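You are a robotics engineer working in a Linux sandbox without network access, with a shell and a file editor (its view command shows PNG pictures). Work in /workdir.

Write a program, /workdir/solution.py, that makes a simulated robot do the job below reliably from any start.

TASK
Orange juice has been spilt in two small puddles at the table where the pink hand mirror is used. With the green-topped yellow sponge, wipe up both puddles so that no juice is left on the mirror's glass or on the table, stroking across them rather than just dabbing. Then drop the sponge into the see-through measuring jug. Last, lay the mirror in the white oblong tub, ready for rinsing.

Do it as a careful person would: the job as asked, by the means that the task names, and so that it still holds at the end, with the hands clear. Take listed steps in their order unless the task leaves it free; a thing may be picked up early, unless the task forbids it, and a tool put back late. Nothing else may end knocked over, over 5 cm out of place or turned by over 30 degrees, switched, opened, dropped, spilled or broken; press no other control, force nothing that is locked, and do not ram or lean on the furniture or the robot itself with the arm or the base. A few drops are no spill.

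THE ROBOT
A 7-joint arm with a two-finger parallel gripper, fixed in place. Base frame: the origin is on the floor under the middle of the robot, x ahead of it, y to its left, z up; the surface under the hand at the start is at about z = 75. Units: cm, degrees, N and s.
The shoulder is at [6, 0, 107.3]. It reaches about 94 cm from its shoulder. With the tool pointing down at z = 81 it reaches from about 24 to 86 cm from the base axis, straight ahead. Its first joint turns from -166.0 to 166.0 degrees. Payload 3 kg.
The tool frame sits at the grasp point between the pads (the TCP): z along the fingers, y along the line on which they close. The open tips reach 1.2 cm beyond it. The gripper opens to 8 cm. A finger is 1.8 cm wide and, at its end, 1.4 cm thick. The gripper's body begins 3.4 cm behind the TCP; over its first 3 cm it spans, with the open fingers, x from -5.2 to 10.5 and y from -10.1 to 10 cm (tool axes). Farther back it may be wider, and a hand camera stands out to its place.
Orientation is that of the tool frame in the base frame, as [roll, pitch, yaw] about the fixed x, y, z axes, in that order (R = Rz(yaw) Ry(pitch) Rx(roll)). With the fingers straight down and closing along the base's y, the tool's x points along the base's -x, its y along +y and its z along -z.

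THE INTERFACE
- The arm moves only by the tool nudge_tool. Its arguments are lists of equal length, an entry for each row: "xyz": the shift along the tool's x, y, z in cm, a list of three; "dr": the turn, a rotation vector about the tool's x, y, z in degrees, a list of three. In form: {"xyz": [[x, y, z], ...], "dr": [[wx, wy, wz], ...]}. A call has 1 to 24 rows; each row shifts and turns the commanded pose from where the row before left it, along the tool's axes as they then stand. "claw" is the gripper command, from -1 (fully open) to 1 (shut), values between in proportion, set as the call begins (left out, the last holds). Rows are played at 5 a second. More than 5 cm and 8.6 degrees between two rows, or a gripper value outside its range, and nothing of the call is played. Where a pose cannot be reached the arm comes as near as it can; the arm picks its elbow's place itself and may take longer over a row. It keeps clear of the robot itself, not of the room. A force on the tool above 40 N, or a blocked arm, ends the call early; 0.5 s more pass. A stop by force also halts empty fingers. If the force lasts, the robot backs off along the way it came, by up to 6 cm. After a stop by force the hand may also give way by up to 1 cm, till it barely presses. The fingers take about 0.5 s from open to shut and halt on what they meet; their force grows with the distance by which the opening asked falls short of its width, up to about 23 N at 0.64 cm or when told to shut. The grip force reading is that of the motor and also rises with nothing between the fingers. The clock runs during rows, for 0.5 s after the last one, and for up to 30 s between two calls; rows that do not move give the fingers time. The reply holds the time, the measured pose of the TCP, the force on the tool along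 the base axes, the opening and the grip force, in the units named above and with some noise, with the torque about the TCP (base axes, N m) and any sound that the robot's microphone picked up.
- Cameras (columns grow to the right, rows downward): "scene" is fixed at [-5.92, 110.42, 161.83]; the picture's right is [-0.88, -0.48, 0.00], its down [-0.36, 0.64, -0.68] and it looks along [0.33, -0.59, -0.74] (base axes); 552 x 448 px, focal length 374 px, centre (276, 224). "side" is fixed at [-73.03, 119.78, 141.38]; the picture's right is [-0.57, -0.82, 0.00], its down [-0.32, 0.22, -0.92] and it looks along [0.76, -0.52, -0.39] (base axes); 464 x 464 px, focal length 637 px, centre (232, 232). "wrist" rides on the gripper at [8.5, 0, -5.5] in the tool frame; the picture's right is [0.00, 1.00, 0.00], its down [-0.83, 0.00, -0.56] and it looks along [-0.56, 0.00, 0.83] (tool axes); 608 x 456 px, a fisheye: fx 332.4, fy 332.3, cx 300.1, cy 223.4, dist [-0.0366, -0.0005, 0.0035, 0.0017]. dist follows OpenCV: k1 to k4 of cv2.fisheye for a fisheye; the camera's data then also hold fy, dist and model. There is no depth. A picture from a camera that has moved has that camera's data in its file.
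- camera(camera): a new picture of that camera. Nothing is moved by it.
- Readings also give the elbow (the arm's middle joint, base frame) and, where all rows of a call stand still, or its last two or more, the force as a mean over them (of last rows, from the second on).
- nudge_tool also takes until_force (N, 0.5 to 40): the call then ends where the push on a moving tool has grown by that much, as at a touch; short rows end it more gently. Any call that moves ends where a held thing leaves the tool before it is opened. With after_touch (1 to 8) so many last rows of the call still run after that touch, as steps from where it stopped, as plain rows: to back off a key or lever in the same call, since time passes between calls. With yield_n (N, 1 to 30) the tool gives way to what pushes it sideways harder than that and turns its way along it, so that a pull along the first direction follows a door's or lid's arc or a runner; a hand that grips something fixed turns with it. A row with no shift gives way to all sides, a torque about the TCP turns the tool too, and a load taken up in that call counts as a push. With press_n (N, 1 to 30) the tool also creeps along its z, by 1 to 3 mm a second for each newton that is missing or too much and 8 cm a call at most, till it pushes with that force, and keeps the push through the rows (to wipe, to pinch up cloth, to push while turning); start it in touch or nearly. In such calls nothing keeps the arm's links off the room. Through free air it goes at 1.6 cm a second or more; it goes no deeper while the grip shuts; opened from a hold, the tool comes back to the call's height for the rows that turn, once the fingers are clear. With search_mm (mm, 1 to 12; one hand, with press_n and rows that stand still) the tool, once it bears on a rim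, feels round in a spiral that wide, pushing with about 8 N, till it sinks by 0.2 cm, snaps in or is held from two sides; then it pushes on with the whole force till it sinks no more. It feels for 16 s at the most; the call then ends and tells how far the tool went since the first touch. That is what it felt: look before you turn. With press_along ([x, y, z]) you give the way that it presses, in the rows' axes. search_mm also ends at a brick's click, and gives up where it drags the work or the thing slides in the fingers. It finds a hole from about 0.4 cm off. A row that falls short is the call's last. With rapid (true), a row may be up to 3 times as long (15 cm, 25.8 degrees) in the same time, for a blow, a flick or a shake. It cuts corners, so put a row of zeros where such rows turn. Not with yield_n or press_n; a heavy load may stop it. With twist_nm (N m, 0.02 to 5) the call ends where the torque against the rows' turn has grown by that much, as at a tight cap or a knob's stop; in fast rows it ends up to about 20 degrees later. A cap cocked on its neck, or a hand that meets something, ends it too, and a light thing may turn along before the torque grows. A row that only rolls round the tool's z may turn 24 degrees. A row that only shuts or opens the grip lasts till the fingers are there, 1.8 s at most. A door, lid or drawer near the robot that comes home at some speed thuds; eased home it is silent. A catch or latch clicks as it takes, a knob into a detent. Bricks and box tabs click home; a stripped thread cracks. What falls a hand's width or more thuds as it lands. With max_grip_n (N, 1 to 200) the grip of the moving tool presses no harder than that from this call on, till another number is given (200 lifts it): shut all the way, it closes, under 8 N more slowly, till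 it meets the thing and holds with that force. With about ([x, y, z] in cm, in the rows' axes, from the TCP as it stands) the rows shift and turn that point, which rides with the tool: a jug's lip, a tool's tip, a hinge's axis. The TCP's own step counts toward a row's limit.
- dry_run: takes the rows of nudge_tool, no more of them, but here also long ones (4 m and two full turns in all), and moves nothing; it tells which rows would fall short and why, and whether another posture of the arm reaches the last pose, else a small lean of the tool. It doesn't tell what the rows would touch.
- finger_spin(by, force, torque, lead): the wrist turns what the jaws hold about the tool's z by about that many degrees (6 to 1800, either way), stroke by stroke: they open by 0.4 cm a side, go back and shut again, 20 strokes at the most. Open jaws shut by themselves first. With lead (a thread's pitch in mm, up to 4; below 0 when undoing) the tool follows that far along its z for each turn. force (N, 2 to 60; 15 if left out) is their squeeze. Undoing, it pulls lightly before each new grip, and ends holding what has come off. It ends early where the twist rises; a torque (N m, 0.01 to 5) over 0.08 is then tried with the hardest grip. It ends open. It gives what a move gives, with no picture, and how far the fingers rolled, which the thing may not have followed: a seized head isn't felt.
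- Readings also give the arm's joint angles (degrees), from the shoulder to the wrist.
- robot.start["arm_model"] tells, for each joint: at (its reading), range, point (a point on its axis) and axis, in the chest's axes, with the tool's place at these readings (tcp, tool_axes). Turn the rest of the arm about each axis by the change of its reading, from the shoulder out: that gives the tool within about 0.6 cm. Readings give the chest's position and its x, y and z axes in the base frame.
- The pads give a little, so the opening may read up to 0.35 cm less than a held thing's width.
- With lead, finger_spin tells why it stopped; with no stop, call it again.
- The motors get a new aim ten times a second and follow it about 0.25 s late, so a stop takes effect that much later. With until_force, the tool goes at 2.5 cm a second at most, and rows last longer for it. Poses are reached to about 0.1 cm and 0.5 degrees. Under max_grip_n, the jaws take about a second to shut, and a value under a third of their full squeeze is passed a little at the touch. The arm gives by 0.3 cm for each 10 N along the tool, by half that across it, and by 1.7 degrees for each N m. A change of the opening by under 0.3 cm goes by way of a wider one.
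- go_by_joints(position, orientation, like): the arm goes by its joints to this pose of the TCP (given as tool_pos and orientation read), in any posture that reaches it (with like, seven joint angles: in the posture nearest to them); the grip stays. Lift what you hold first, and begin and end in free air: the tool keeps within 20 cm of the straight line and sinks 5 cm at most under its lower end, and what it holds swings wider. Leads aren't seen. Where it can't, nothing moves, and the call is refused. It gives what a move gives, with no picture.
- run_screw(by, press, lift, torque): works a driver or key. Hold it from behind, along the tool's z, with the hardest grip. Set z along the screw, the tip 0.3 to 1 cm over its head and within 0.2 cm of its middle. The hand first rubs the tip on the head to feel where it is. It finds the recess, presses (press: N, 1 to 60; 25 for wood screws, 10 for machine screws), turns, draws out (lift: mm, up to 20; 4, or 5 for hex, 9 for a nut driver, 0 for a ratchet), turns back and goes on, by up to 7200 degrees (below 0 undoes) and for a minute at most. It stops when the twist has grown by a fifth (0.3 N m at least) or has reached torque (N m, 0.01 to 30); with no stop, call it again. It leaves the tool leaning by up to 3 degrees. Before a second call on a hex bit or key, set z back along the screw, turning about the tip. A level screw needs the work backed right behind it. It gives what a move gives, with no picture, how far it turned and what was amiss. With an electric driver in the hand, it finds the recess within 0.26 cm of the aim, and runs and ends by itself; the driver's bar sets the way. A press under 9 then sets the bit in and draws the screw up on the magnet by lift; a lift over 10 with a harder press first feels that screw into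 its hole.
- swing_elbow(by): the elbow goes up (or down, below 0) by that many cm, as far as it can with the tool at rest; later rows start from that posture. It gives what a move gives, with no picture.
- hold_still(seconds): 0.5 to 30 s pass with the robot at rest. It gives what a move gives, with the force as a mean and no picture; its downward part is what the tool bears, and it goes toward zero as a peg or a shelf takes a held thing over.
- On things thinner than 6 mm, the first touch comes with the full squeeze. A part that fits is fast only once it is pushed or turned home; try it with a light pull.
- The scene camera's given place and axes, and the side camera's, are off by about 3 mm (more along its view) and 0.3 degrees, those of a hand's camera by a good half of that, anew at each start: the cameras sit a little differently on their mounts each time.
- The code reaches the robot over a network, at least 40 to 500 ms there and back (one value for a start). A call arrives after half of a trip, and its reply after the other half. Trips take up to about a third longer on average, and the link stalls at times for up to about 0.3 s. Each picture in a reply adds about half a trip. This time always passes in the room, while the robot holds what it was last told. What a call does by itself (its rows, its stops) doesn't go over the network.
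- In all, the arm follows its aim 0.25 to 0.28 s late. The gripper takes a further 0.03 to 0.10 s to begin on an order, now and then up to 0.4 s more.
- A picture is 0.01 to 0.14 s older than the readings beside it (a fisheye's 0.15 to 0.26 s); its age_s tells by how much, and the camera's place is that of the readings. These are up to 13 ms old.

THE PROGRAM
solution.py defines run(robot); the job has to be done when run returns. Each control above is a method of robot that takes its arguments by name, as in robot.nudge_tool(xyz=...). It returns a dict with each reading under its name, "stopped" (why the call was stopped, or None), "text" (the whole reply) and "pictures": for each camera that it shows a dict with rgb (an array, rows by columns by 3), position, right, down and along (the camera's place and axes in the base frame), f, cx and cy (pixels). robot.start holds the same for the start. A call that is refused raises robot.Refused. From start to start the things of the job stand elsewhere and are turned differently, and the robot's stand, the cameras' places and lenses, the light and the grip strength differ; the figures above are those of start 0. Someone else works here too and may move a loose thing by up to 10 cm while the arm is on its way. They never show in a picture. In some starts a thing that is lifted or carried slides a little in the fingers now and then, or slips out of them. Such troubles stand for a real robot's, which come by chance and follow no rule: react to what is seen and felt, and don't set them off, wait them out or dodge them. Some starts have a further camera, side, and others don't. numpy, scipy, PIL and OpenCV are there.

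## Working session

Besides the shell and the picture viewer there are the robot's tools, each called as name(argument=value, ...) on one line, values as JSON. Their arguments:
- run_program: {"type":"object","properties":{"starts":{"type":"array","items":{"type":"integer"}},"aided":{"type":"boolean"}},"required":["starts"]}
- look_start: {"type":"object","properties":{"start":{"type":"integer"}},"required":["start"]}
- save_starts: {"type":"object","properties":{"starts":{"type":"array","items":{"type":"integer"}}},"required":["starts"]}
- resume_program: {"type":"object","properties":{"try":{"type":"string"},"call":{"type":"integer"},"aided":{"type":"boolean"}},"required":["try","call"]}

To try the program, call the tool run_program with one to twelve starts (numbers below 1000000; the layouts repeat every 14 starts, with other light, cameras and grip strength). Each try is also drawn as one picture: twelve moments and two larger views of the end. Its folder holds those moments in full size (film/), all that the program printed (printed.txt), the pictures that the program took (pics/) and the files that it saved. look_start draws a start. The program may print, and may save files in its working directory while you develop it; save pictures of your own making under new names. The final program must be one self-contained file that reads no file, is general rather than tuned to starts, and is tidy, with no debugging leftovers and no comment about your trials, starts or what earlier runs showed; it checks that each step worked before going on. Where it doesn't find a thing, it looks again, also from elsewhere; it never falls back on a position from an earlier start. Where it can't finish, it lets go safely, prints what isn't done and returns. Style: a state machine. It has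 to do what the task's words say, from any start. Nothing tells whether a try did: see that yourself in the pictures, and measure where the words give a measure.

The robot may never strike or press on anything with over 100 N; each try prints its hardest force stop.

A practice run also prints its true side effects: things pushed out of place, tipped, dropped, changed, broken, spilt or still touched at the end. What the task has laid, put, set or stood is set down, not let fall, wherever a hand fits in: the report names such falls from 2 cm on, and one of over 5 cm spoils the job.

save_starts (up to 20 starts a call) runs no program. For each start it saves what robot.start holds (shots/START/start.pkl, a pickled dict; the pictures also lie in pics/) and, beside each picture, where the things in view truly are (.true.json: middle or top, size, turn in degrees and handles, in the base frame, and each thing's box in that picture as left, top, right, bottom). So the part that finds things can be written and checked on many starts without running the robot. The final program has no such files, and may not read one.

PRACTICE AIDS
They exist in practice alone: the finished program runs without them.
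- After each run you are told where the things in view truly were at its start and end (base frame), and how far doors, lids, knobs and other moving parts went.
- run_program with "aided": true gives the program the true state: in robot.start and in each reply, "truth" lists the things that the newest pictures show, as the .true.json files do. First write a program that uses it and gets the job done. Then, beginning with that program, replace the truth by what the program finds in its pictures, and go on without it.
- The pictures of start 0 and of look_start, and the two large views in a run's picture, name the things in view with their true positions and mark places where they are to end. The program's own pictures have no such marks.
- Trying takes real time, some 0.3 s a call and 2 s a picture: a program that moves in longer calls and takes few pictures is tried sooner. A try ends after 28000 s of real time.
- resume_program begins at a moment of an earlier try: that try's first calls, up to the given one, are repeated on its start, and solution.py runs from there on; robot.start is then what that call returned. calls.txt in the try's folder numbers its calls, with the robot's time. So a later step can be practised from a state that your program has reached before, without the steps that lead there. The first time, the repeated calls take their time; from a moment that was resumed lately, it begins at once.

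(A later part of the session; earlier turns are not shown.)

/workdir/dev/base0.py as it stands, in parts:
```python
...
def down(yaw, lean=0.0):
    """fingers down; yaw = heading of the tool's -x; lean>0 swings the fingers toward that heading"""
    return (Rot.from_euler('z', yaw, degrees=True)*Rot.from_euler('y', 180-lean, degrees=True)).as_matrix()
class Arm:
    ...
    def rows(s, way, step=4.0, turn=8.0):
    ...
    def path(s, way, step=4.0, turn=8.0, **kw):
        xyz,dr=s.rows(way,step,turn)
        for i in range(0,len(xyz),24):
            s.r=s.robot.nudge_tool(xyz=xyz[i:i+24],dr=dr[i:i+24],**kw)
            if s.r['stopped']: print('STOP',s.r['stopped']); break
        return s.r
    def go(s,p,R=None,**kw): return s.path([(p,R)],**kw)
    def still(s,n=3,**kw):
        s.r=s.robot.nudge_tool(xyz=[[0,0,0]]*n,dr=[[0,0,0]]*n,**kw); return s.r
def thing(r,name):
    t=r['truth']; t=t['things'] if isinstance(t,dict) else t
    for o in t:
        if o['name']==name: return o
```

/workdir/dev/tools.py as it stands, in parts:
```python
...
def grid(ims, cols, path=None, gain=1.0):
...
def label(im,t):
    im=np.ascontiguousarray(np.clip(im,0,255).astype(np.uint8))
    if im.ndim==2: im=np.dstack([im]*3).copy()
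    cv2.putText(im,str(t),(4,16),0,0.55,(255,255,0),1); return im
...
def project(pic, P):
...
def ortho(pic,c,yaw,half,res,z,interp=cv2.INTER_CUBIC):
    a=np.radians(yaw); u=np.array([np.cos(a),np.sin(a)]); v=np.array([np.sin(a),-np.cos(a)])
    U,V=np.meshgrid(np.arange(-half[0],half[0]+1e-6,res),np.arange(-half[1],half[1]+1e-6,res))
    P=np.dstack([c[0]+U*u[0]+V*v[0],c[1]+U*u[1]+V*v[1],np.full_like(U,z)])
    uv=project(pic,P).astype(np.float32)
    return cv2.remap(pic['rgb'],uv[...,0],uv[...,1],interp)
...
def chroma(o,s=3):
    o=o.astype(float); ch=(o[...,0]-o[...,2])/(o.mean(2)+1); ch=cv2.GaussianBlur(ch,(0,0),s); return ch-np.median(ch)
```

resume_program(try="003_start0", call=5, aided=true)

```text
start 0: the program ran to its end; ended at 92 s after 72 calls; force stops 0; side effects: sponge is still touched; picture: runs/005_start0/film.png
truly, at the start (base frame, cm): sponge middle [26.4, 56.1, 76.6]; measuring jug middle [47.3, 61.1, 82.2], turned -111.0 degrees; hand mirror middle [5.0, 61.5, 75.6], turned -45.0 degrees; soaking tub top [25.3, 85.4, 75.3], turned 129.0 degrees
truly, at the end (base frame, cm): sponge middle [17.2, 62.6, 91.3]; measuring jug middle [47.3, 61.1, 82.2], turned -111.0 degrees; hand mirror middle [6.3, 60.1, 75.6], turned -41.0 degrees; soaking tub top [25.3, 85.4, 75.3], turned 129.0 degrees; soaking tub middle [25.3, 85.4, 78.7], turned 129.0 degrees; centre table drawer middle [14.9, 56.6, 61.8], slid to 0.0 (shut 0.0, open 34.4); lilac hairbrush middle [6.8, 93.0, 76.4], turned 48.0 degrees
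truly, parts that move: centre table drawer slides from 0 (shut) to 344 (open) mm: 0 at the start, 0 to 0 on the way, 0 at the end; top right table drawer slides from 0 (shut) to 344 (open) mm: 0 at the start, 0 to 0 on the way, 0 at the end
.7, 55.9, 77.8], None), ('h', [5.5, 61.7, 75.6], -43.0)]
    52.8 [10.45, 57.32, 78.11] F [1.5, -0.9, 5.8] w 4.43 6.5 None [('s', [10.5, 57.3, 77.8], None), ('h', [4.7, 62.5, 75.6], -43.0)]
    54.3 [8.74, 58.7, 78.16] F [1.8, -0.6, 4.2] w 4.43 7.2 None [('s', [8.8, 58.7, 77.8], None), ('h', [3.6, 63.5, 75.6], -43.0)]
   back fast 55.8 [13.19, 54.51, 78.13] F [-0.4, 0.4, 4.3] w 4.43 6.2 None [('s', [13.2, 54.6, 77.8], None), ('h', [6.9, 60.4, 75.6], -44.0)]
== 78.1 v 60.1 [9.04, 54.23, 78.25] F [-0.25, -0.78, 3.79] w 4.47 6.5 None [('s', [9.1, 54.2, 77.8], None), ('h', [6.9, 60.4, 75.6], -44.0)]
    61.4 [10.58, 55.52, 78.16] F [-0.8, -1.2, 4.7] w 4.47 6.1 None [('s', [10.6, 55.5, 77.8], None), ('h', [7.8, 61.3, 75.6], -43.0)]
    62.6 [11.89, 56.9, 78.09] F [-0.4, -0.7, 5.5] w 4.47 6.7 None [('s', [11.9, 56.9, 77.8], None), ('h', [8.7, 62.3, 75.6], -44.0)]
    63.9 [13.36, 58.39, 78.04] F [-2.0, -0.9, 6.4] w 4.47 6.6 None [('s', [13.3, 58.4, 77.8], None), ('h', [9.7, 63.2, 75.6], -44.0)]
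   back fast 65.3 [9.11, 54.17, 78.1] F [1.8, 0.7, 4.5] w 4.43 7.0 None [('s', [9.2, 54.3, 77.8], None), ('h', [6.5, 60.1, 75.6], -41.0)]
== 77.8 u 73.5 [13.08, 54.09, 78.13] F [0.99, -0.8, 5.42] w 4.47 6.6 None [('s', [13.1, 54.1, 77.8], None), ('h', [6.5, 60.1, 75.6], -41.0)]
    74.7 [11.94, 55.49, 77.93] F [2.1, -1.7, 8.4] w 4.48 7.3 None [('s', [12.0, 55.5, 77.8], None), ('h', [5.8, 61.0, 75.6], -41.0)]
    76.2 [10.25, 56.85, 77.86] F [1.5, -1.9, 9.7] w 4.47 6.6 None [('s', [10.3, 56.9, 77.8], None), ('h', [4.8, 61.9, 75.6], -41.0)]
    77.4 [8.91, 58.28, 77.82] F [2.6, -0.6, 10.9] w 4.5 7.2 None [('s', [9.0, 58.3, 77.8], None), ('h', [3.8, 62.9, 75.6], -41.0)]
   back fast 78.6 [13.02, 54.36, 77.73] F [-1.7, 1.0, 10.0] w 4.52 7.5 None [('s', [13.0, 54.4, 77.7], None), ('h', [6.6, 60.4, 75.6], -42.0)]
== 77.8 v 83.4 [9.09, 54.06, 77.91] F [-0.58, 0.2, 4.31] w 4.47 7.2 None [('s', [9.1, 54.1, 77.8], None), ('h', [6.7, 60.3, 75.6], -42.0)]
    84.7 [10.4, 55.54, 77.88] F [-0.3, 0.5, 4.9] w 4.44 6.7 None [('s', [10.4, 55.6, 77.8], None), ('h', [7.5, 61.2, 75.6], -42.0)]
    85.9 [11.85, 57.0, 77.79] F [-2.4, -1.1, 6.2] w 4.44 6.7 None [('s', [11.8, 57.0, 77.8], None), ('h', [8.5, 62.1, 75.6], -43.0)]
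    87.1 [13.35, 58.39, 77.81] F [-1.5, -0.8, 6.2] w 4.44 6.6 None [('s', [13.3, 58.4, 77.8], None), ('h', [9.4, 63.1, 75.6], -44.0)]
   back fast 88.6 [9.05, 54.26, 77.79] F [1.8, 2.1, 5.9] w 4.44 6.3 None [('s', [9.1, 54.4, 77.8], None), ('h', [6.3, 60.2, 75.6], -41.0)]
```

```bash
cd /workdir; head -26 runs/005_start0/printed.txt | sed "s/None//g"; python3 - <<'E'
import sys; sys.path.insert(0,'dev')
from tools import *
P=pickle.load(open('runs/005_start0/x.pkl','rb'))
h=(8,8); r=0.04; A=[];B=[]
for n,p in P:
    o=ortho(p,(9.25,57.3),135,h,r,76); A.append(label(o*1.5,n)); B.append(128+chroma(o)*1000)
grid(A+B,4,'tmp/a.png')
E
```

```text
grip 8.7 [26.45, 56.08, 77.34] F [0.01, -0.01, 0.61] w 4.47 6.1  [('s', [26.5, 56.1, 76.7], ), ('h', [5.0, 61.5, 75.6], -45.0)]
lift 9.9 [26.43, 55.94, 86.08] F [0.1, 0.5, 0.2] w 4.45 5.9  [('s', [26.4, 55.9, 85.3], ), ('h', [5.0, 61.5, 75.6], -45.0)]
   still 16.4 [9.27, 57.35, 78.76] F [0.21, 0.03, 0.01] w 4.45 5.5  [('s', [9.3, 57.4, 78.0], ), ('h', [5.0, 61.5, 75.6], -45.0)]
   still 18.6 [9.24, 57.31, 78.57] F [-0.11, 0.07, 0.25] w 4.45 6.2  [('s', [9.3, 57.3, 77.9], ), ('h', [5.0, 61.5, 75.6], -45.0)]
   still 20.9 [9.28, 57.21, 78.49] F [0.18, 0.48, 0.85] w 4.45 6.5  [('s', [9.3, 57.3, 77.8], ), ('h', [5.0, 61.5, 75.6], -45.0)]
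   still 23.2 [9.29, 57.34, 78.29] F [-0.05, -0.65, 3.03] w 4.44 6.3  [('s', [9.3, 57.3, 77.8], ), ('h', [5.0, 61.5, 75.6], -45.0)]
== 78.35 u 27.6 [11.32, 55.15, 78.35] F [0.63, -0.13, 2.41] w 4.46 6.2  [('s', [11.3, 55.2, 77.8], ), ('h', [5.0, 61.5, 75.6], -45.0)]
    28.8 [9.96, 56.54, 78.31] F [0.0, -0.4, 1.8] w 4.43 6.6  [('s', [10.0, 56.5, 77.8], ), ('h', [4.2, 62.3, 75.6], -45.0)]
    30.1 [8.56, 57.87, 78.42] F [-0.1, -0.3, 1.5] w 4.43 6.1  [('s', [8.6, 57.9, 77.8], ), ('h', [3.6, 63.0, 75.6], -46.0)]
    31.3 [7.15, 59.44, 78.36] F [0.5, 0.0, 1.6] w 4.43 6.8  [('s', [7.2, 59.4, 77.8], ), ('h', [2.9, 63.8, 75.6], -46.0)]
   back fast 32.8 [11.38, 55.18, 78.3] F [-1.3, 0.1, 3.6] w 4.43 6.3  [('s', [11.4, 55.2, 77.8], ), ('h', [6.2, 60.5, 75.6], -46.0)]
== 78.35 v 37.1 [8.17, 54.13, 78.56] F [-0.02, -0.24, 0.18] w 4.41 6.6  [('s', [8.2, 54.2, 77.9], ), ('h', [6.2, 60.5, 75.6], -46.0)]
    38.3 [9.67, 55.45, 78.39] F [-0.3, -0.4, 2.0] w 4.47 6.5  [('s', [9.7, 55.5, 77.8], ), ('h', [6.5, 60.7, 75.6], -45.0)]
    39.6 [10.97, 56.78, 78.36] F [-0.5, 0.3, 1.4] w 4.4 6.5  [('s', [11.0, 56.8, 77.8], ), ('h', [7.2, 61.4, 75.6], -43.0)]
    41.0 [12.5, 58.32, 78.38] F [-0.3, -0.1, 0.8] w 4.47 6.2  [('s', [12.5, 58.3, 77.8], ), ('h', [7.8, 62.0, 75.6], -41.0)]
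   back fast 42.5 [8.37, 54.17, 78.35] F [0.1, 0.6, 2.3] w 4.47 5.9  [('s', [8.4, 54.2, 77.8], ), ('h', [6.6, 60.7, 75.6], -43.0)]
== 78.1 u 50.3 [13.17, 54.63, 78.22] F [0.05, -0.62, 4.64] w 4.46 6.5  [('s', [13.2, 54.6, 77.8], ), ('h', [6.6, 60.7, 75.6], -43.0)]
    51.5 [11.64, 55.94, 78.14] F [1.0, -1.3, 5.3] w 4.46 6.1  [('s', [11.7, 55.9, 77.8], ), ('h', [5.5, 61.7, 75.6], -43.0)]
    52.8 [10.45, 57.32, 78.11] F [1.5, -0.9, 5.8] w 4.43 6.5  [('s', [10.5, 57.3, 77.8], ), ('h', [4.7, 62.5, 75.6], -43.0)]
    54.3 [8.74, 58.7, 78.16] F [1.8, -0.6, 4.2] w 4.43 7.2  [('s', [8.8, 58.7, 77.8], ), ('h', [3.6, 63.5, 75.6], -43.0)]
   back fast 55.8 [13.19, 54.51, 78.13] F [-0.4, 0.4, 4.3] w 4.43 6.2  [('s', [13.2, 54.6, 77.8], ), ('h', [6.9, 60.4, 75.6], -44.0)]
== 78.1 v 60.1 [9.04, 54.23, 78.25] F [-0.25, -0.78, 3.79] w 4.47 6.5  [('s', [9.1, 54.2, 77.8], ), ('h', [6.9, 60.4, 75.6], -44.0)]
    61.4 [10.58, 55.52, 78.16] F [-0.8, -1.2, 4.7] w 4.47 6.1  [('s', [10.6, 55.5, 77.8], ), ('h', [7.8, 61.3, 75.6], -43.0)]
    62.6 [11.89, 56.9, 78.09] F [-0.4, -0.7, 5.5] w 4.47 6.7  [('s', [11.9, 56.9, 77.8], ), ('h', [8.7, 62.3, 75.6], -44.0)]
    63.9 [13.36, 58.39, 78.04] F [-2.0, -0.9, 6.4] w 4.47 6.6  [('s', [13.3, 58.4, 77.8], ), ('h', [9.7, 63.2, 75.6], -44.0)]
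   back fast 65.3 [9.11, 54.17, 78.1] F [1.8, 0.7, 4.5] w 4.43 7.0  [('s', [9.2, 54.3, 77.8], ), ('h', [6.5, 60.1, 75.6], -41.0)]
```

View /workdir/tmp/a.png

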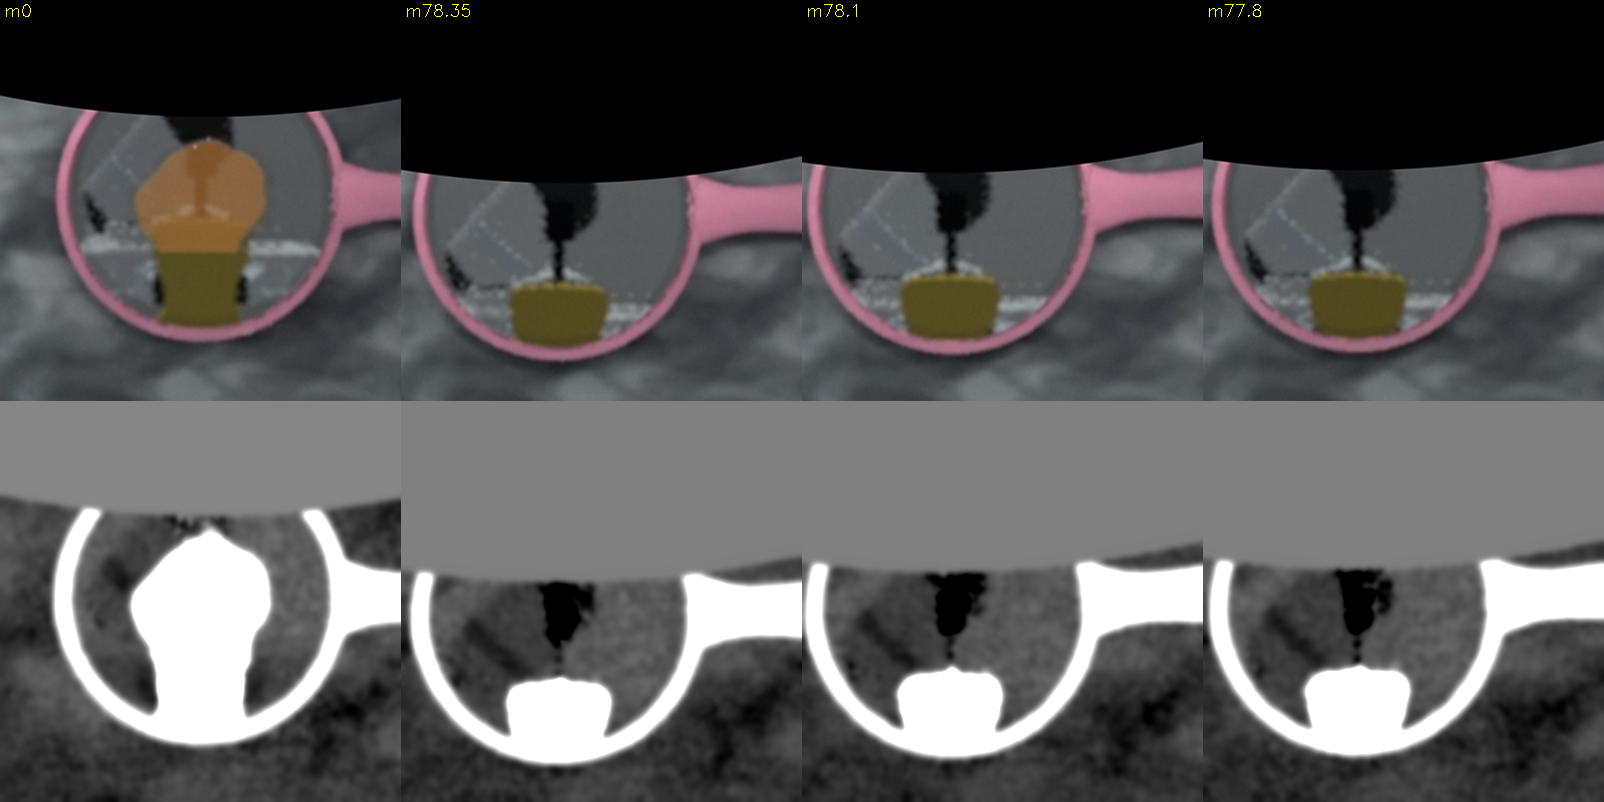

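```bash
cd /workdir; cat > dev/x5.py <<'E'
def run(robot):
    a=Arm(robot); T=robot.start
    pics=[]
    def shot(n,c='wrist'):
        r=robot.camera(camera=c); pics.append((n,r['pictures'][c])); return r
    def head():
        m=thing(a.r,'hand mirror'); y=np.radians(m['yaw']); return np.array(m['centre'][:2])+6*np.array([np.cos(y),np.sin(y)])
    R=down(45)
    u=np.array([np.cos(np.radians(135)),np.sin(np.radians(135))]); v=np.array([u[1],-u[0]])
    a.go([a.p[0],a.p[1],83],R)
    sign=1
    for F,step,L,d in [(1,0.3,7,u),(1,1,7,u),(2,0.15,3.6,u),(2,0.15,3.6,u),(2,0.3,7,u),(2,1,7,u),(2,3.5,7,u),(2,3.5,7,u),(5,0.3,7,u),(5,3.5,7,u),(12,0.3,7,u),(12,3.5,7,u),(2,0.3,7,v),(2,3.5,7,v)]:
        d=d*sign; sign=-sign
        m=head(); s0=m-d*L*0.25
        a.path([([*s0,81],R),([*s0,78.8],R)],step=2); a.still(8,press_n=F); h0=head(); p0=a.p; t0=a.r['t']; f0=a.r['mean force']
        a.go([*(p0[:2]+d*L),p0[2]],R,step=step,press_n=F)
        print(F,step,'t %.1f'%(a.r['t']-t0),'tool',(a.p-p0).round(1),'z',a.p[2],'follow %.2f'%((head()-h0)@d/((a.p-p0)[:2]@d)),f0,a.r['ft_force'],a.r['stopped'])
        a.go([a.p[0],a.p[1],81],R)
    m=head()
    a.path([([*m,81],R),([*m,78.8],R)],step=2); a.still(8,press_n=3); y0=thing(a.r,'hand mirror')['yaw']
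    a.go(a.p,down(90),turn=5,press_n=3); print('twist',thing(a.r,'hand mirror')['yaw']-y0)
    a.go([a.p[0],a.p[1],84],R)
E
cat dev/base0.py dev/x5.py > solution.py; head -9 runs/005_start0/calls.txt;  tail -3 runs/005_start0/calls.txt
```

```text
1 3.2 s nudge_tool
2 4.4 s nudge_tool
3 5.5 s nudge_tool
4 5.5 s camera
5 6.9 s nudge_tool
6 8.7 s nudge_tool
7 9.9 s nudge_tool
8 11.4 s nudge_tool
9 12.4 s nudge_tool
75 91.0 s nudge_tool
76 92.1 s nudge_tool
77 92.2 s camera
```

resume_program(try="005_start0", call=10, aided=true)

```text
start 0: the program ran to its end; ended at 135 s after 63 calls; force stops 0; side effects: sponge is still touched; picture: runs/006_start0/film.png
truly, at the start (base frame, cm): sponge middle [26.4, 56.1, 76.6]; measuring jug middle [47.3, 61.1, 82.2], turned -111.0 degrees; hand mirror middle [5.0, 61.5, 75.6], turned -45.0 degrees; soaking tub top [25.3, 85.4, 75.3], turned 129.0 degrees
truly, at the end (base frame, cm): sponge middle [12.7, 55.6, 83.4]; measuring jug middle [47.3, 61.1, 82.2], turned -111.0 degrees; hand mirror middle [8.3, 59.6, 75.6], turned -44.0 degrees; soaking tub top [25.3, 85.4, 75.3], turned 129.0 degrees; centre table drawer middle [14.9, 56.6, 61.8], slid to 0.0 (shut 0.0, open 34.4); soaking tub middle [25.3, 85.4, 78.7], turned 129.0 degrees; lilac hairbrush middle [6.8, 93.0, 76.4], turned 48.0 degrees
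truly, parts that move: centre table drawer slides from 0 (shut) to 344 (open) mm: 0 at the start, 0 to 0 on the way, 0 at the end; top right table drawer slides from 0 (shut) to 344 (open) mm: 0 at the start, 0 to 0 on the way, 0 at the end
1 0.3 t 5.4 tool [-4.9  4.9 -0.1] z 78.43 follow 0.00 [0.0, 0.02, 0.23] [0.0, 0.6, 1.3] None
1 1 t 2.0 tool [ 4.9 -5.  -0.1] z 78.47 follow 0.00 [0.09, 0.01, 0.19] [0.1, -0.5, 0.3] None
2 0.15 t 6.3 tool [-2.5  2.5  0. ] z 78.43 follow 0.22 [-0.12, 0.02, 0.74] [0.1, 0.1, 1.1] None
2 0.15 t 6.2 tool [ 2.4 -2.5 -0. ] z 78.37 follow 0.23 [-0.02, 0.24, 0.67] [-1.6, 0.7, 1.7] None
2 0.3 t 5.4 tool [-4.9  4.9 -0.1] z 78.37 follow 0.28 [0.08, -0.26, 0.7] [0.9, -0.1, 1.6] None
2 1 t 2.0 tool [ 5.  -5.  -0.1] z 78.37 follow 0.74 [-0.15, -0.01, 0.81] [-0.4, -0.3, 2.4] None
2 3.5 t 1.0 tool [-4.9  4.9 -0.1] z 78.38 follow 0.85 [0.28, -0.11, 0.68] [-0.3, -0.1, 2.4] None
2 3.5 t 1.0 tool [ 5.  -5.  -0.1] z 78.37 follow 0.52 [-0.19, -0.15, 0.98] [0.1, 0.3, 1.0] None
5 0.3 t 5.5 tool [-4.9  4.9 -0.1] z 78.14 follow 0.69 [0.08, -0.33, 2.61] [2.0, -0.8, 4.9] None
5 3.5 t 1.0 tool [ 4.8 -4.9 -0. ] z 78.2 follow 0.86 [0.4, -0.12, 1.98] [-1.9, 1.7, 3.6] None
12 0.3 t 5.4 tool [-4.8  4.9 -0.1] z 77.81 follow 0.56 [0.3, -0.89, 7.86] [2.3, -0.9, 11.0] None
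12 3.5 t 1.1 tool [ 4.9 -4.9 -0.2] z 77.66 follow 0.75 [0.03, -1.0, 7.57] [-2.2, 1.4, 9.6] None
2 0.3 t 5.4 tool [ 4.9  4.9 -0.2] z 78.04 follow 0.16 [0.09, -0.16, 0.42] [-0.5, -0.2, 2.2] None
2 3.5 t 1.1 tool [-5. -5. -0.] z 78.23 follow 0.00 [0.03, 0.02, 0.5] [0.0, -0.5, 0.3] None
twist 0.0
```

```bash
cd /workdir; cat > dev/x6.py <<'E'
def run(robot):
    a=Arm(robot); T=robot.start
    pics=[]
    def shot(n,c='wrist'):
        r=robot.camera(camera=c); pics.append((n,r['pictures'][c])); return r
    def head():
        m=thing(a.r,'hand mirror'); y=np.radians(m['yaw']); return np.array(m['centre'][:2])+6*np.array([np.cos(y),np.sin(y)])
    R=down(45)
    u=np.array([np.cos(np.radians(135)),np.sin(np.radians(135))]); v=np.array([u[1],-u[0]])
    a.go([a.p[0],a.p[1],83],R)
    m=head()
    def look(n):
        a.path([([a.p[0],a.p[1],83],R),([*(head()+v*2-u*12),90],R)]); a.still(2); shot(n)
    look('0')
    d=-u; F=1.3
    for k in range(4):
        s0=head()-d*5.5
        a.path([([*s0,82],R),([*s0,78.8],R)],step=2); a.still(8,press_n=F); h0=head(); p0=a.p; t0=a.r['t']; f0=a.r['mean force']
        a.go([*(p0[:2]+d*11),p0[2]],R,step=0.46,press_n=F)
        print(F,'t %.1f'%(a.r['t']-t0),'tool',(a.p-p0).round(1),'z',a.p[2],'follow %.2f'%((head()-h0)@d/((a.p-p0)[:2]@d)),f0,a.r['ft_force'],a.r['stopped'])
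        look(str(k+1)); d=-d
    # put the sponge down and try grips on the mirror
    a.go([28,45,85],R); a.go([28,45,77.4],R); a.still(3,claw=-1); a.go([28,45,90],R)
    for g in (-2,-6,-9.5):
        mm=thing(a.r,'hand mirror'); y=mm['yaw']; ax=np.array([np.cos(np.radians(y)),np.sin(np.radians(y))]); c=np.array(mm['centre'][:2])+g*ax
        Q=down(y)
        a.go([*c,88],Q,claw=-0.2); a.go([*c,79],Q); a.go([*c,76.5],Q,step=1); a.still(4); f0=a.r['mean force']; print('down',a.p,f0)
        a.still(4,claw=1); print('grip',a.r['gripper_width'],a.r['gripper_force'],a.r['mean force'],thing(a.r,'hand mirror'))
        shot('g%g'%g)
        a.go([*c,86],Q,step=1.5); a.still(10); print('lift',a.p,a.r['gripper_width'],a.r['mean force'],a.r['torque'],thing(a.r,'hand mirror'))
        shot('l%g'%g); shot('l%g'%g,'side')
        a.path([([*(c+v*10),86],Q),([*c,86],Q)],step=5); print('shake',thing(a.r,'hand mirror'))
        a.go([*c,76.6],Q,step=1.5); a.still(3,claw=-0.2); a.go([*c,85],Q)
    pickle.dump(pics,open('x.pkl','wb'))
E
cat dev/base0.py dev/x6.py > solution.py
```

```text
(no output)
```

resume_program(try="005_start0", call=10, aided=true)

```text
start 0: the program ran to its end; ended at 133 s after 74 calls; force stops 0; side effects: none; picture: runs/007_start0/film.png
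truly, at the start (base frame, cm): sponge middle [26.4, 56.1, 76.6]; measuring jug middle [47.3, 61.1, 82.2], turned -111.0 degrees; hand mirror middle [5.0, 61.5, 75.6], turned -45.0 degrees; soaking tub top [25.3, 85.4, 75.3], turned 129.0 degrees
truly, at the end (base frame, cm): sponge middle [28.0, 45.0, 76.6]; measuring jug middle [47.3, 61.1, 82.2], turned -111.0 degrees; hand mirror middle [4.4, 61.8, 75.6], turned -45.0 degrees; soaking tub top [25.3, 85.4, 75.3], turned 129.0 degrees; lilac hairbrush middle [6.8, 93.0, 76.4], turned 48.0 degrees; centre table drawer middle [14.9, 56.6, 61.8], slid to 0.0 (shut 0.0, open 34.4); soaking tub middle [25.3, 85.4, 78.7], turned 129.0 degrees; plastic cup middle [7.4, 106.4, 80.0], turned -45.0 degrees
truly, parts that move: centre table drawer slides from 0 (shut) to 344 (open) mm: 0 at the start, 0 to 0 on the way, 0 at the end; top right table drawer slides from 0 (shut) to 344 (open) mm: 0 at the start, 0 to 0 on the way, 0 at the end; middle right table drawer slides from 0 (shut) to 344 (open) mm: 0 at the start, 0 to 0 on the way, 0 at the end
1.3 t 5.5 tool [ 7.8 -7.8 -0.1] z 78.33 follow 0.03 [-0.03, 0.03, 0.46] [-0.1, 0.0, 0.8] None
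1.3 t 5.4 tool [-7.8  7.9 -0.1] z 78.4 follow 0.03 [-0.14, 0.05, -0.39] [-0.1, -0.8, 0.5] None
1.3 t 5.4 tool [ 7.8 -7.8  0. ] z 78.36 follow 0.01 [0.0, -0.02, 0.92] [0.0, 0.7, 0.3] None
1.3 t 5.4 tool [-7.8  7.8  0. ] z 78.4 follow 0.05 [-0.09, 0.05, 0.46] [0.8, 0.1, 1.1] None
down [ 3.12 63.16 76.39] [-0.03, -0.06, -0.12]
grip 1.92 23.6 [0.19, -0.04, 0.44] {'name': 'hand mirror', 'centre': [4.6, 61.8, 75.6], 'size': [23.5, 11.5, 1.2], 'yaw': -45.0, 'tilt': 0, 'foot_top_z': [75.0, 76.2], 'handles': [[-0.4, 66.8, 75.6]]}
lift [ 3.12 63.18 86.05] 1.92 [-0.02, -0.04, -1.43] [0.04, 0.06, 0.03] {'name': 'hand mirror', 'centre': [4.5, 61.8, 85.3], 'size': [23.5, 11.5, 1.2], 'yaw': -45.0, 'tilt': 0, 'foot_top_z': [84.6, 85.9], 'handles': [[-0.5, 66.8, 85.3]]}
shake {'name': 'hand mirror', 'centre': [4.8, 61.8, 85.1], 'size': [23.5, 11.5, 1.2], 'yaw': -45.0, 'tilt': 0, 'foot_top_z': [84.4, 85.8], 'handles': [[-0.2, 66.8, 85.1]]}
down [ 0.46 66.02 76.51] [0.02, -0.05, -0.06]
grip 2.39 23.0 [0.12, -0.1, -0.16] {'name': 'hand mirror', 'centre': [4.5, 61.8, 75.6], 'size': [23.5, 11.5, 1.2], 'yaw': -46.0, 'tilt': 0, 'foot_top_z': [75.0, 76.2], 'handles': [[-0.4, 66.9, 75.6]]}
lift [ 0.21 66.05 86.02] 2.4 [-0.26, -0.03, -0.39] [-0.02, -0.02, -0.04] {'name': 'hand mirror', 'centre': [3.6, 62.7, 81.6], 'size': [23.5, 11.5, 1.2], 'yaw': -45.0, 'tilt': 32, 'foot_top_z': [74.8, 88.3], 'handles': [[-0.7, 66.9, 85.3]]}
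shake {'name': 'hand mirror', 'centre': [3.5, 62.6, 81.6], 'size': [23.5, 11.5, 1.2], 'yaw': -45.0, 'tilt': 32, 'foot_top_z': [74.8, 88.3], 'handles': [[-0.8, 66.9, 85.3]]}
down [-2.41 68.5  76.61] [-0.07, 0.16, 0.11]
grip 2.6 22.9 [-0.22, -0.23, -0.07] {'name': 'hand mirror', 'centre': [4.3, 61.9, 75.6], 'size': [23.5, 11.5, 1.2], 'yaw': -45.0, 'tilt': 0, 'foot_top_z': [75.0, 76.2], 'handles': [[-0.7, 66.8, 75.6]]}
lift [-2.45 68.59 85.99] 2.62 [-0.15, 0.28, -0.36] [-0.05, -0.01, 0.0] {'name': 'hand mirror', 'centre': [3.5, 62.6, 80.5], 'size': [23.5, 11.5, 1.2], 'yaw': -45.0, 'tilt': 26, 'foot_top_z': [74.8, 86.2], 'handles': [[-1.0, 67.1, 83.6]]}
shake {'name': 'hand mirror', 'centre': [3.5, 62.9, 80.5], 'size': [23.5, 11.5, 1.2], 'yaw': -45.0, 'tilt': 26, 'foot_top_z': [74.8, 86.2], 'handles': [[-1.0, 67.4, 83.5]]}
```

```bash
cd /workdir; python3 - <<'E'
import sys; sys.path.insert(0,'dev')
from tools import *
P=pickle.load(open('runs/007_start0/x.pkl','rb'))
h=(7,7); r=0.04; A=[];B=[]
for n,p in P[:5]:
    o=ortho(p,(9.1,57.4),135,h,r,76); A.append(label(o*1.5,n)); B.append(128+chroma(o)*1000)
C=[label(cv2.resize(p['rgb'],(351,263))*1.4,n) for n,p in P[5:] if p['rgb'].shape[1]==608 and n[0]=='l']
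C+=[label(cv2.resize(p['rgb'][170:400,100:330],(351,351),interpolation=cv2.INTER_CUBIC)*1.4,n) for n,p in P[5:] if p['rgb'].shape[1]!=608][::2]
grid(A+B+C,5,'tmp/a.png')
E
```

```text
(no output)
```

View /workdir/tmp/a.png

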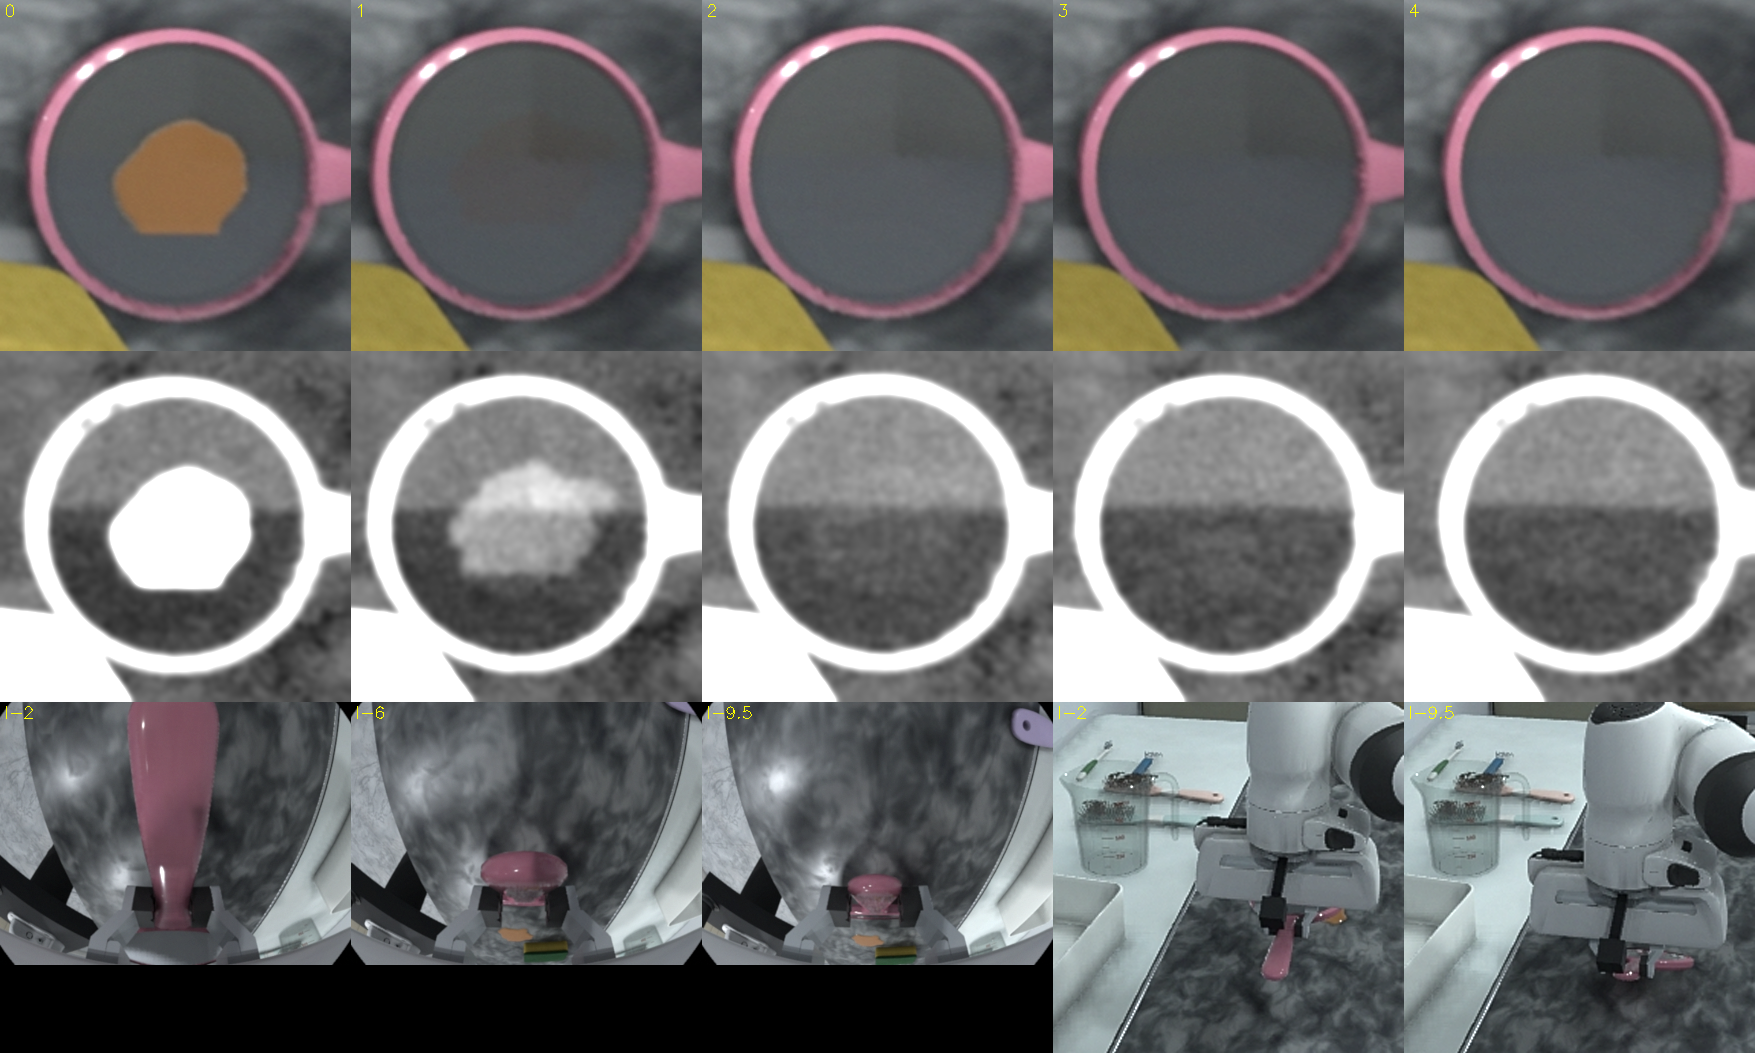

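```bash
cd /workdir; python3 - <<'E'
import sys; sys.path.insert(0,'dev')
from tools import *
from scipy.spatial.transform import Rotation as Rot
ims=[]
for i,c,ax in [(2,'side',0),(6,'side',0),(3,'side',1),(7,'side',1)]:
    s=pickle.load(open(f'shots/{i}/start.pkl','rb')); p=s['pictures'][c]
    R=Rot.from_euler('xyz',s['orientation'],degrees=True).as_matrix(); t=np.array(s['tool_pos'])
    res=0.06
    U,V=np.meshgrid(np.arange(-14,14.01,res),np.arange(-22,4.01,res))
    P=t+U[...,None]*R[:,ax]+V[...,None]*R[:,2]
    uv=project(p,P).astype(np.float32); o=cv2.remap(p['rgb'],uv[...,0],uv[...,1],cv2.INTER_CUBIC)
    o=np.clip(o*1.7,0,255).astype(np.uint8)
    for a in range(-14,15):
        for b in range(-22,5):
            cv2.circle(o,(int(round((a+14)/res)),int(round((b+22)/res))),2 if a%5==0 and b%5==0 else 0,(255,0,0),-1)
    ims.append(label(o,f'{i} axis {ax} cam {(R.T@(p["position"]-t)).round()}'))
grid(ims,4,'tmp/a.png')
E
```

```text
(no output)
```

View /workdir/tmp/a.png

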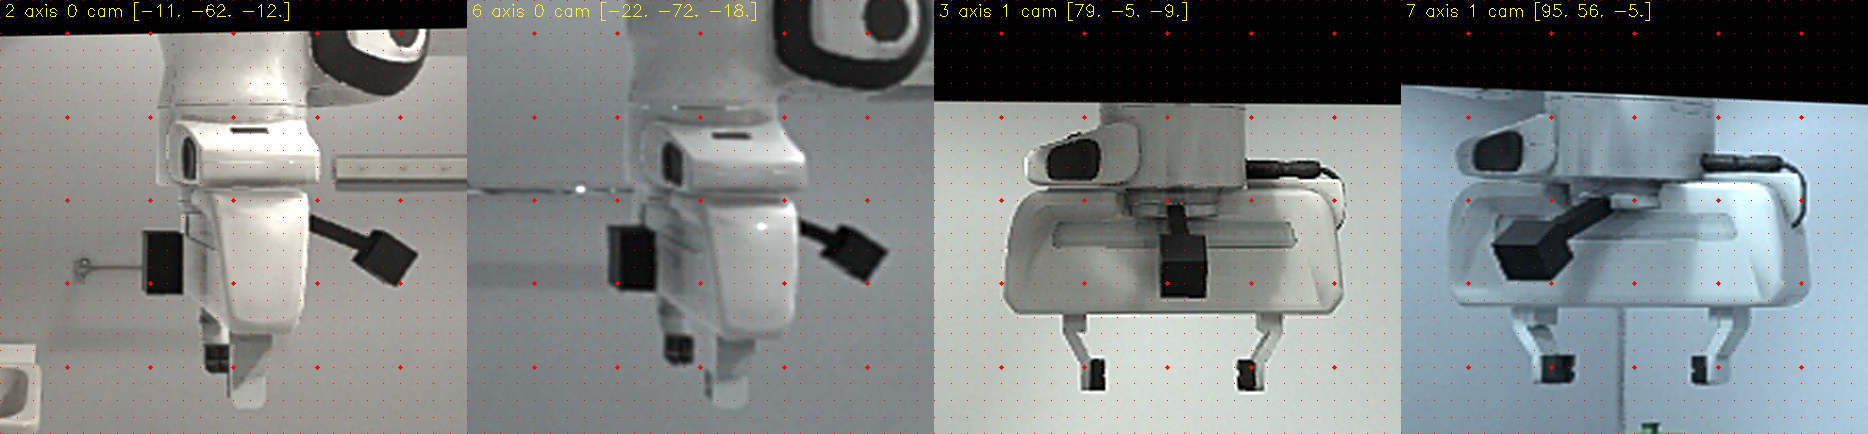

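```bash
cd /workdir; cat > dev/x7.py <<'E'
def run(robot):
    a=Arm(robot); T=robot.start
    D={'start':T['pictures'],'truth':T['truth'],'pics':[]}
    def shot(n):
        a.r=robot.hold_still(seconds=0.5)
        r=robot.camera(camera='wrist'); D['pics'].append((n,r['pictures']['wrist'],a.p,a.R)); D['truth2']=r['truth']
    az=lambda c: np.degrees(np.arctan2(c[1],c[0]-6))
    def polar(r,t,z): return np.array([6+r*np.cos(np.radians(t)),r*np.sin(np.radians(t)),z])
    m=thing(T,'hand mirror')['centre']; j=thing(T,'measuring jug'); s=thing(T,'sponge')['centre']; tb=thing(T,'soaking tub')['top']
    jy=np.radians(j['yaw']); jc=np.array(j['centre'][:2])-1.35*np.array([np.cos(jy),np.sin(jy)])
    a0=az(m)
    ts=[a0-t for t in (0,20,40,60,80)]
    if abs(az(a.p)-ts[0])>abs(az(a.p)-ts[-1]): ts=ts[::-1]
    for t in ts:
        r=a.go(polar(48,t,112),down(t,-15)); shot('survey')
        if 'reach' in r['text']: print(r['text'])
    def cam_at(n,cam,yaw,lean):
        R=down(yaw,lean); p=np.array(cam)-R@np.array([8.5,0,-5.5])
        r=a.go(p,R); shot(n)
        if 'reach' in r['text']: print(n,[l for l in r['text'].split('\n') if 'reach' in l])
    t=az(jc); u=np.array([np.cos(np.radians(t)),np.sin(np.radians(t))]); v=np.array([-u[1],u[0]])
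    for du,dv in ((-3,0),(-9,9),(-9,-9)):
        cam_at('jug',[*(jc+u*du+v*dv),109],t,-15)
    for c,n in ((s,'sponge'),(m,'mirror')):
        t=az(c); u=np.array([np.cos(np.radians(t)),np.sin(np.radians(t))])
        cam_at(n,[*(np.array(c[:2])-u*7),103],t,-10)
    t=az(tb); r=np.hypot(tb[0]-6,tb[1])
    for dt in (-8,8):
        cam_at('tub',polar(min(r-12,62),t+dt,112),t+dt/2,-5)
    xyz,dr=a.rows([(polar(95,t,90),down(t,0))],50,90); d=robot.dry_run(xyz=xyz,dr=dr); d.pop('truth',None); print(d)
    xyz,dr=a.rows([(polar(50,t,100),down(t,0))],50,90); d=robot.dry_run(xyz=xyz,dr=dr); d.pop('truth',None); print(d)
    pickle.dump(D,open('d.pkl','wb'))
E
cat dev/base0.py dev/x7.py > solution.py
```

```text
(no output)
```

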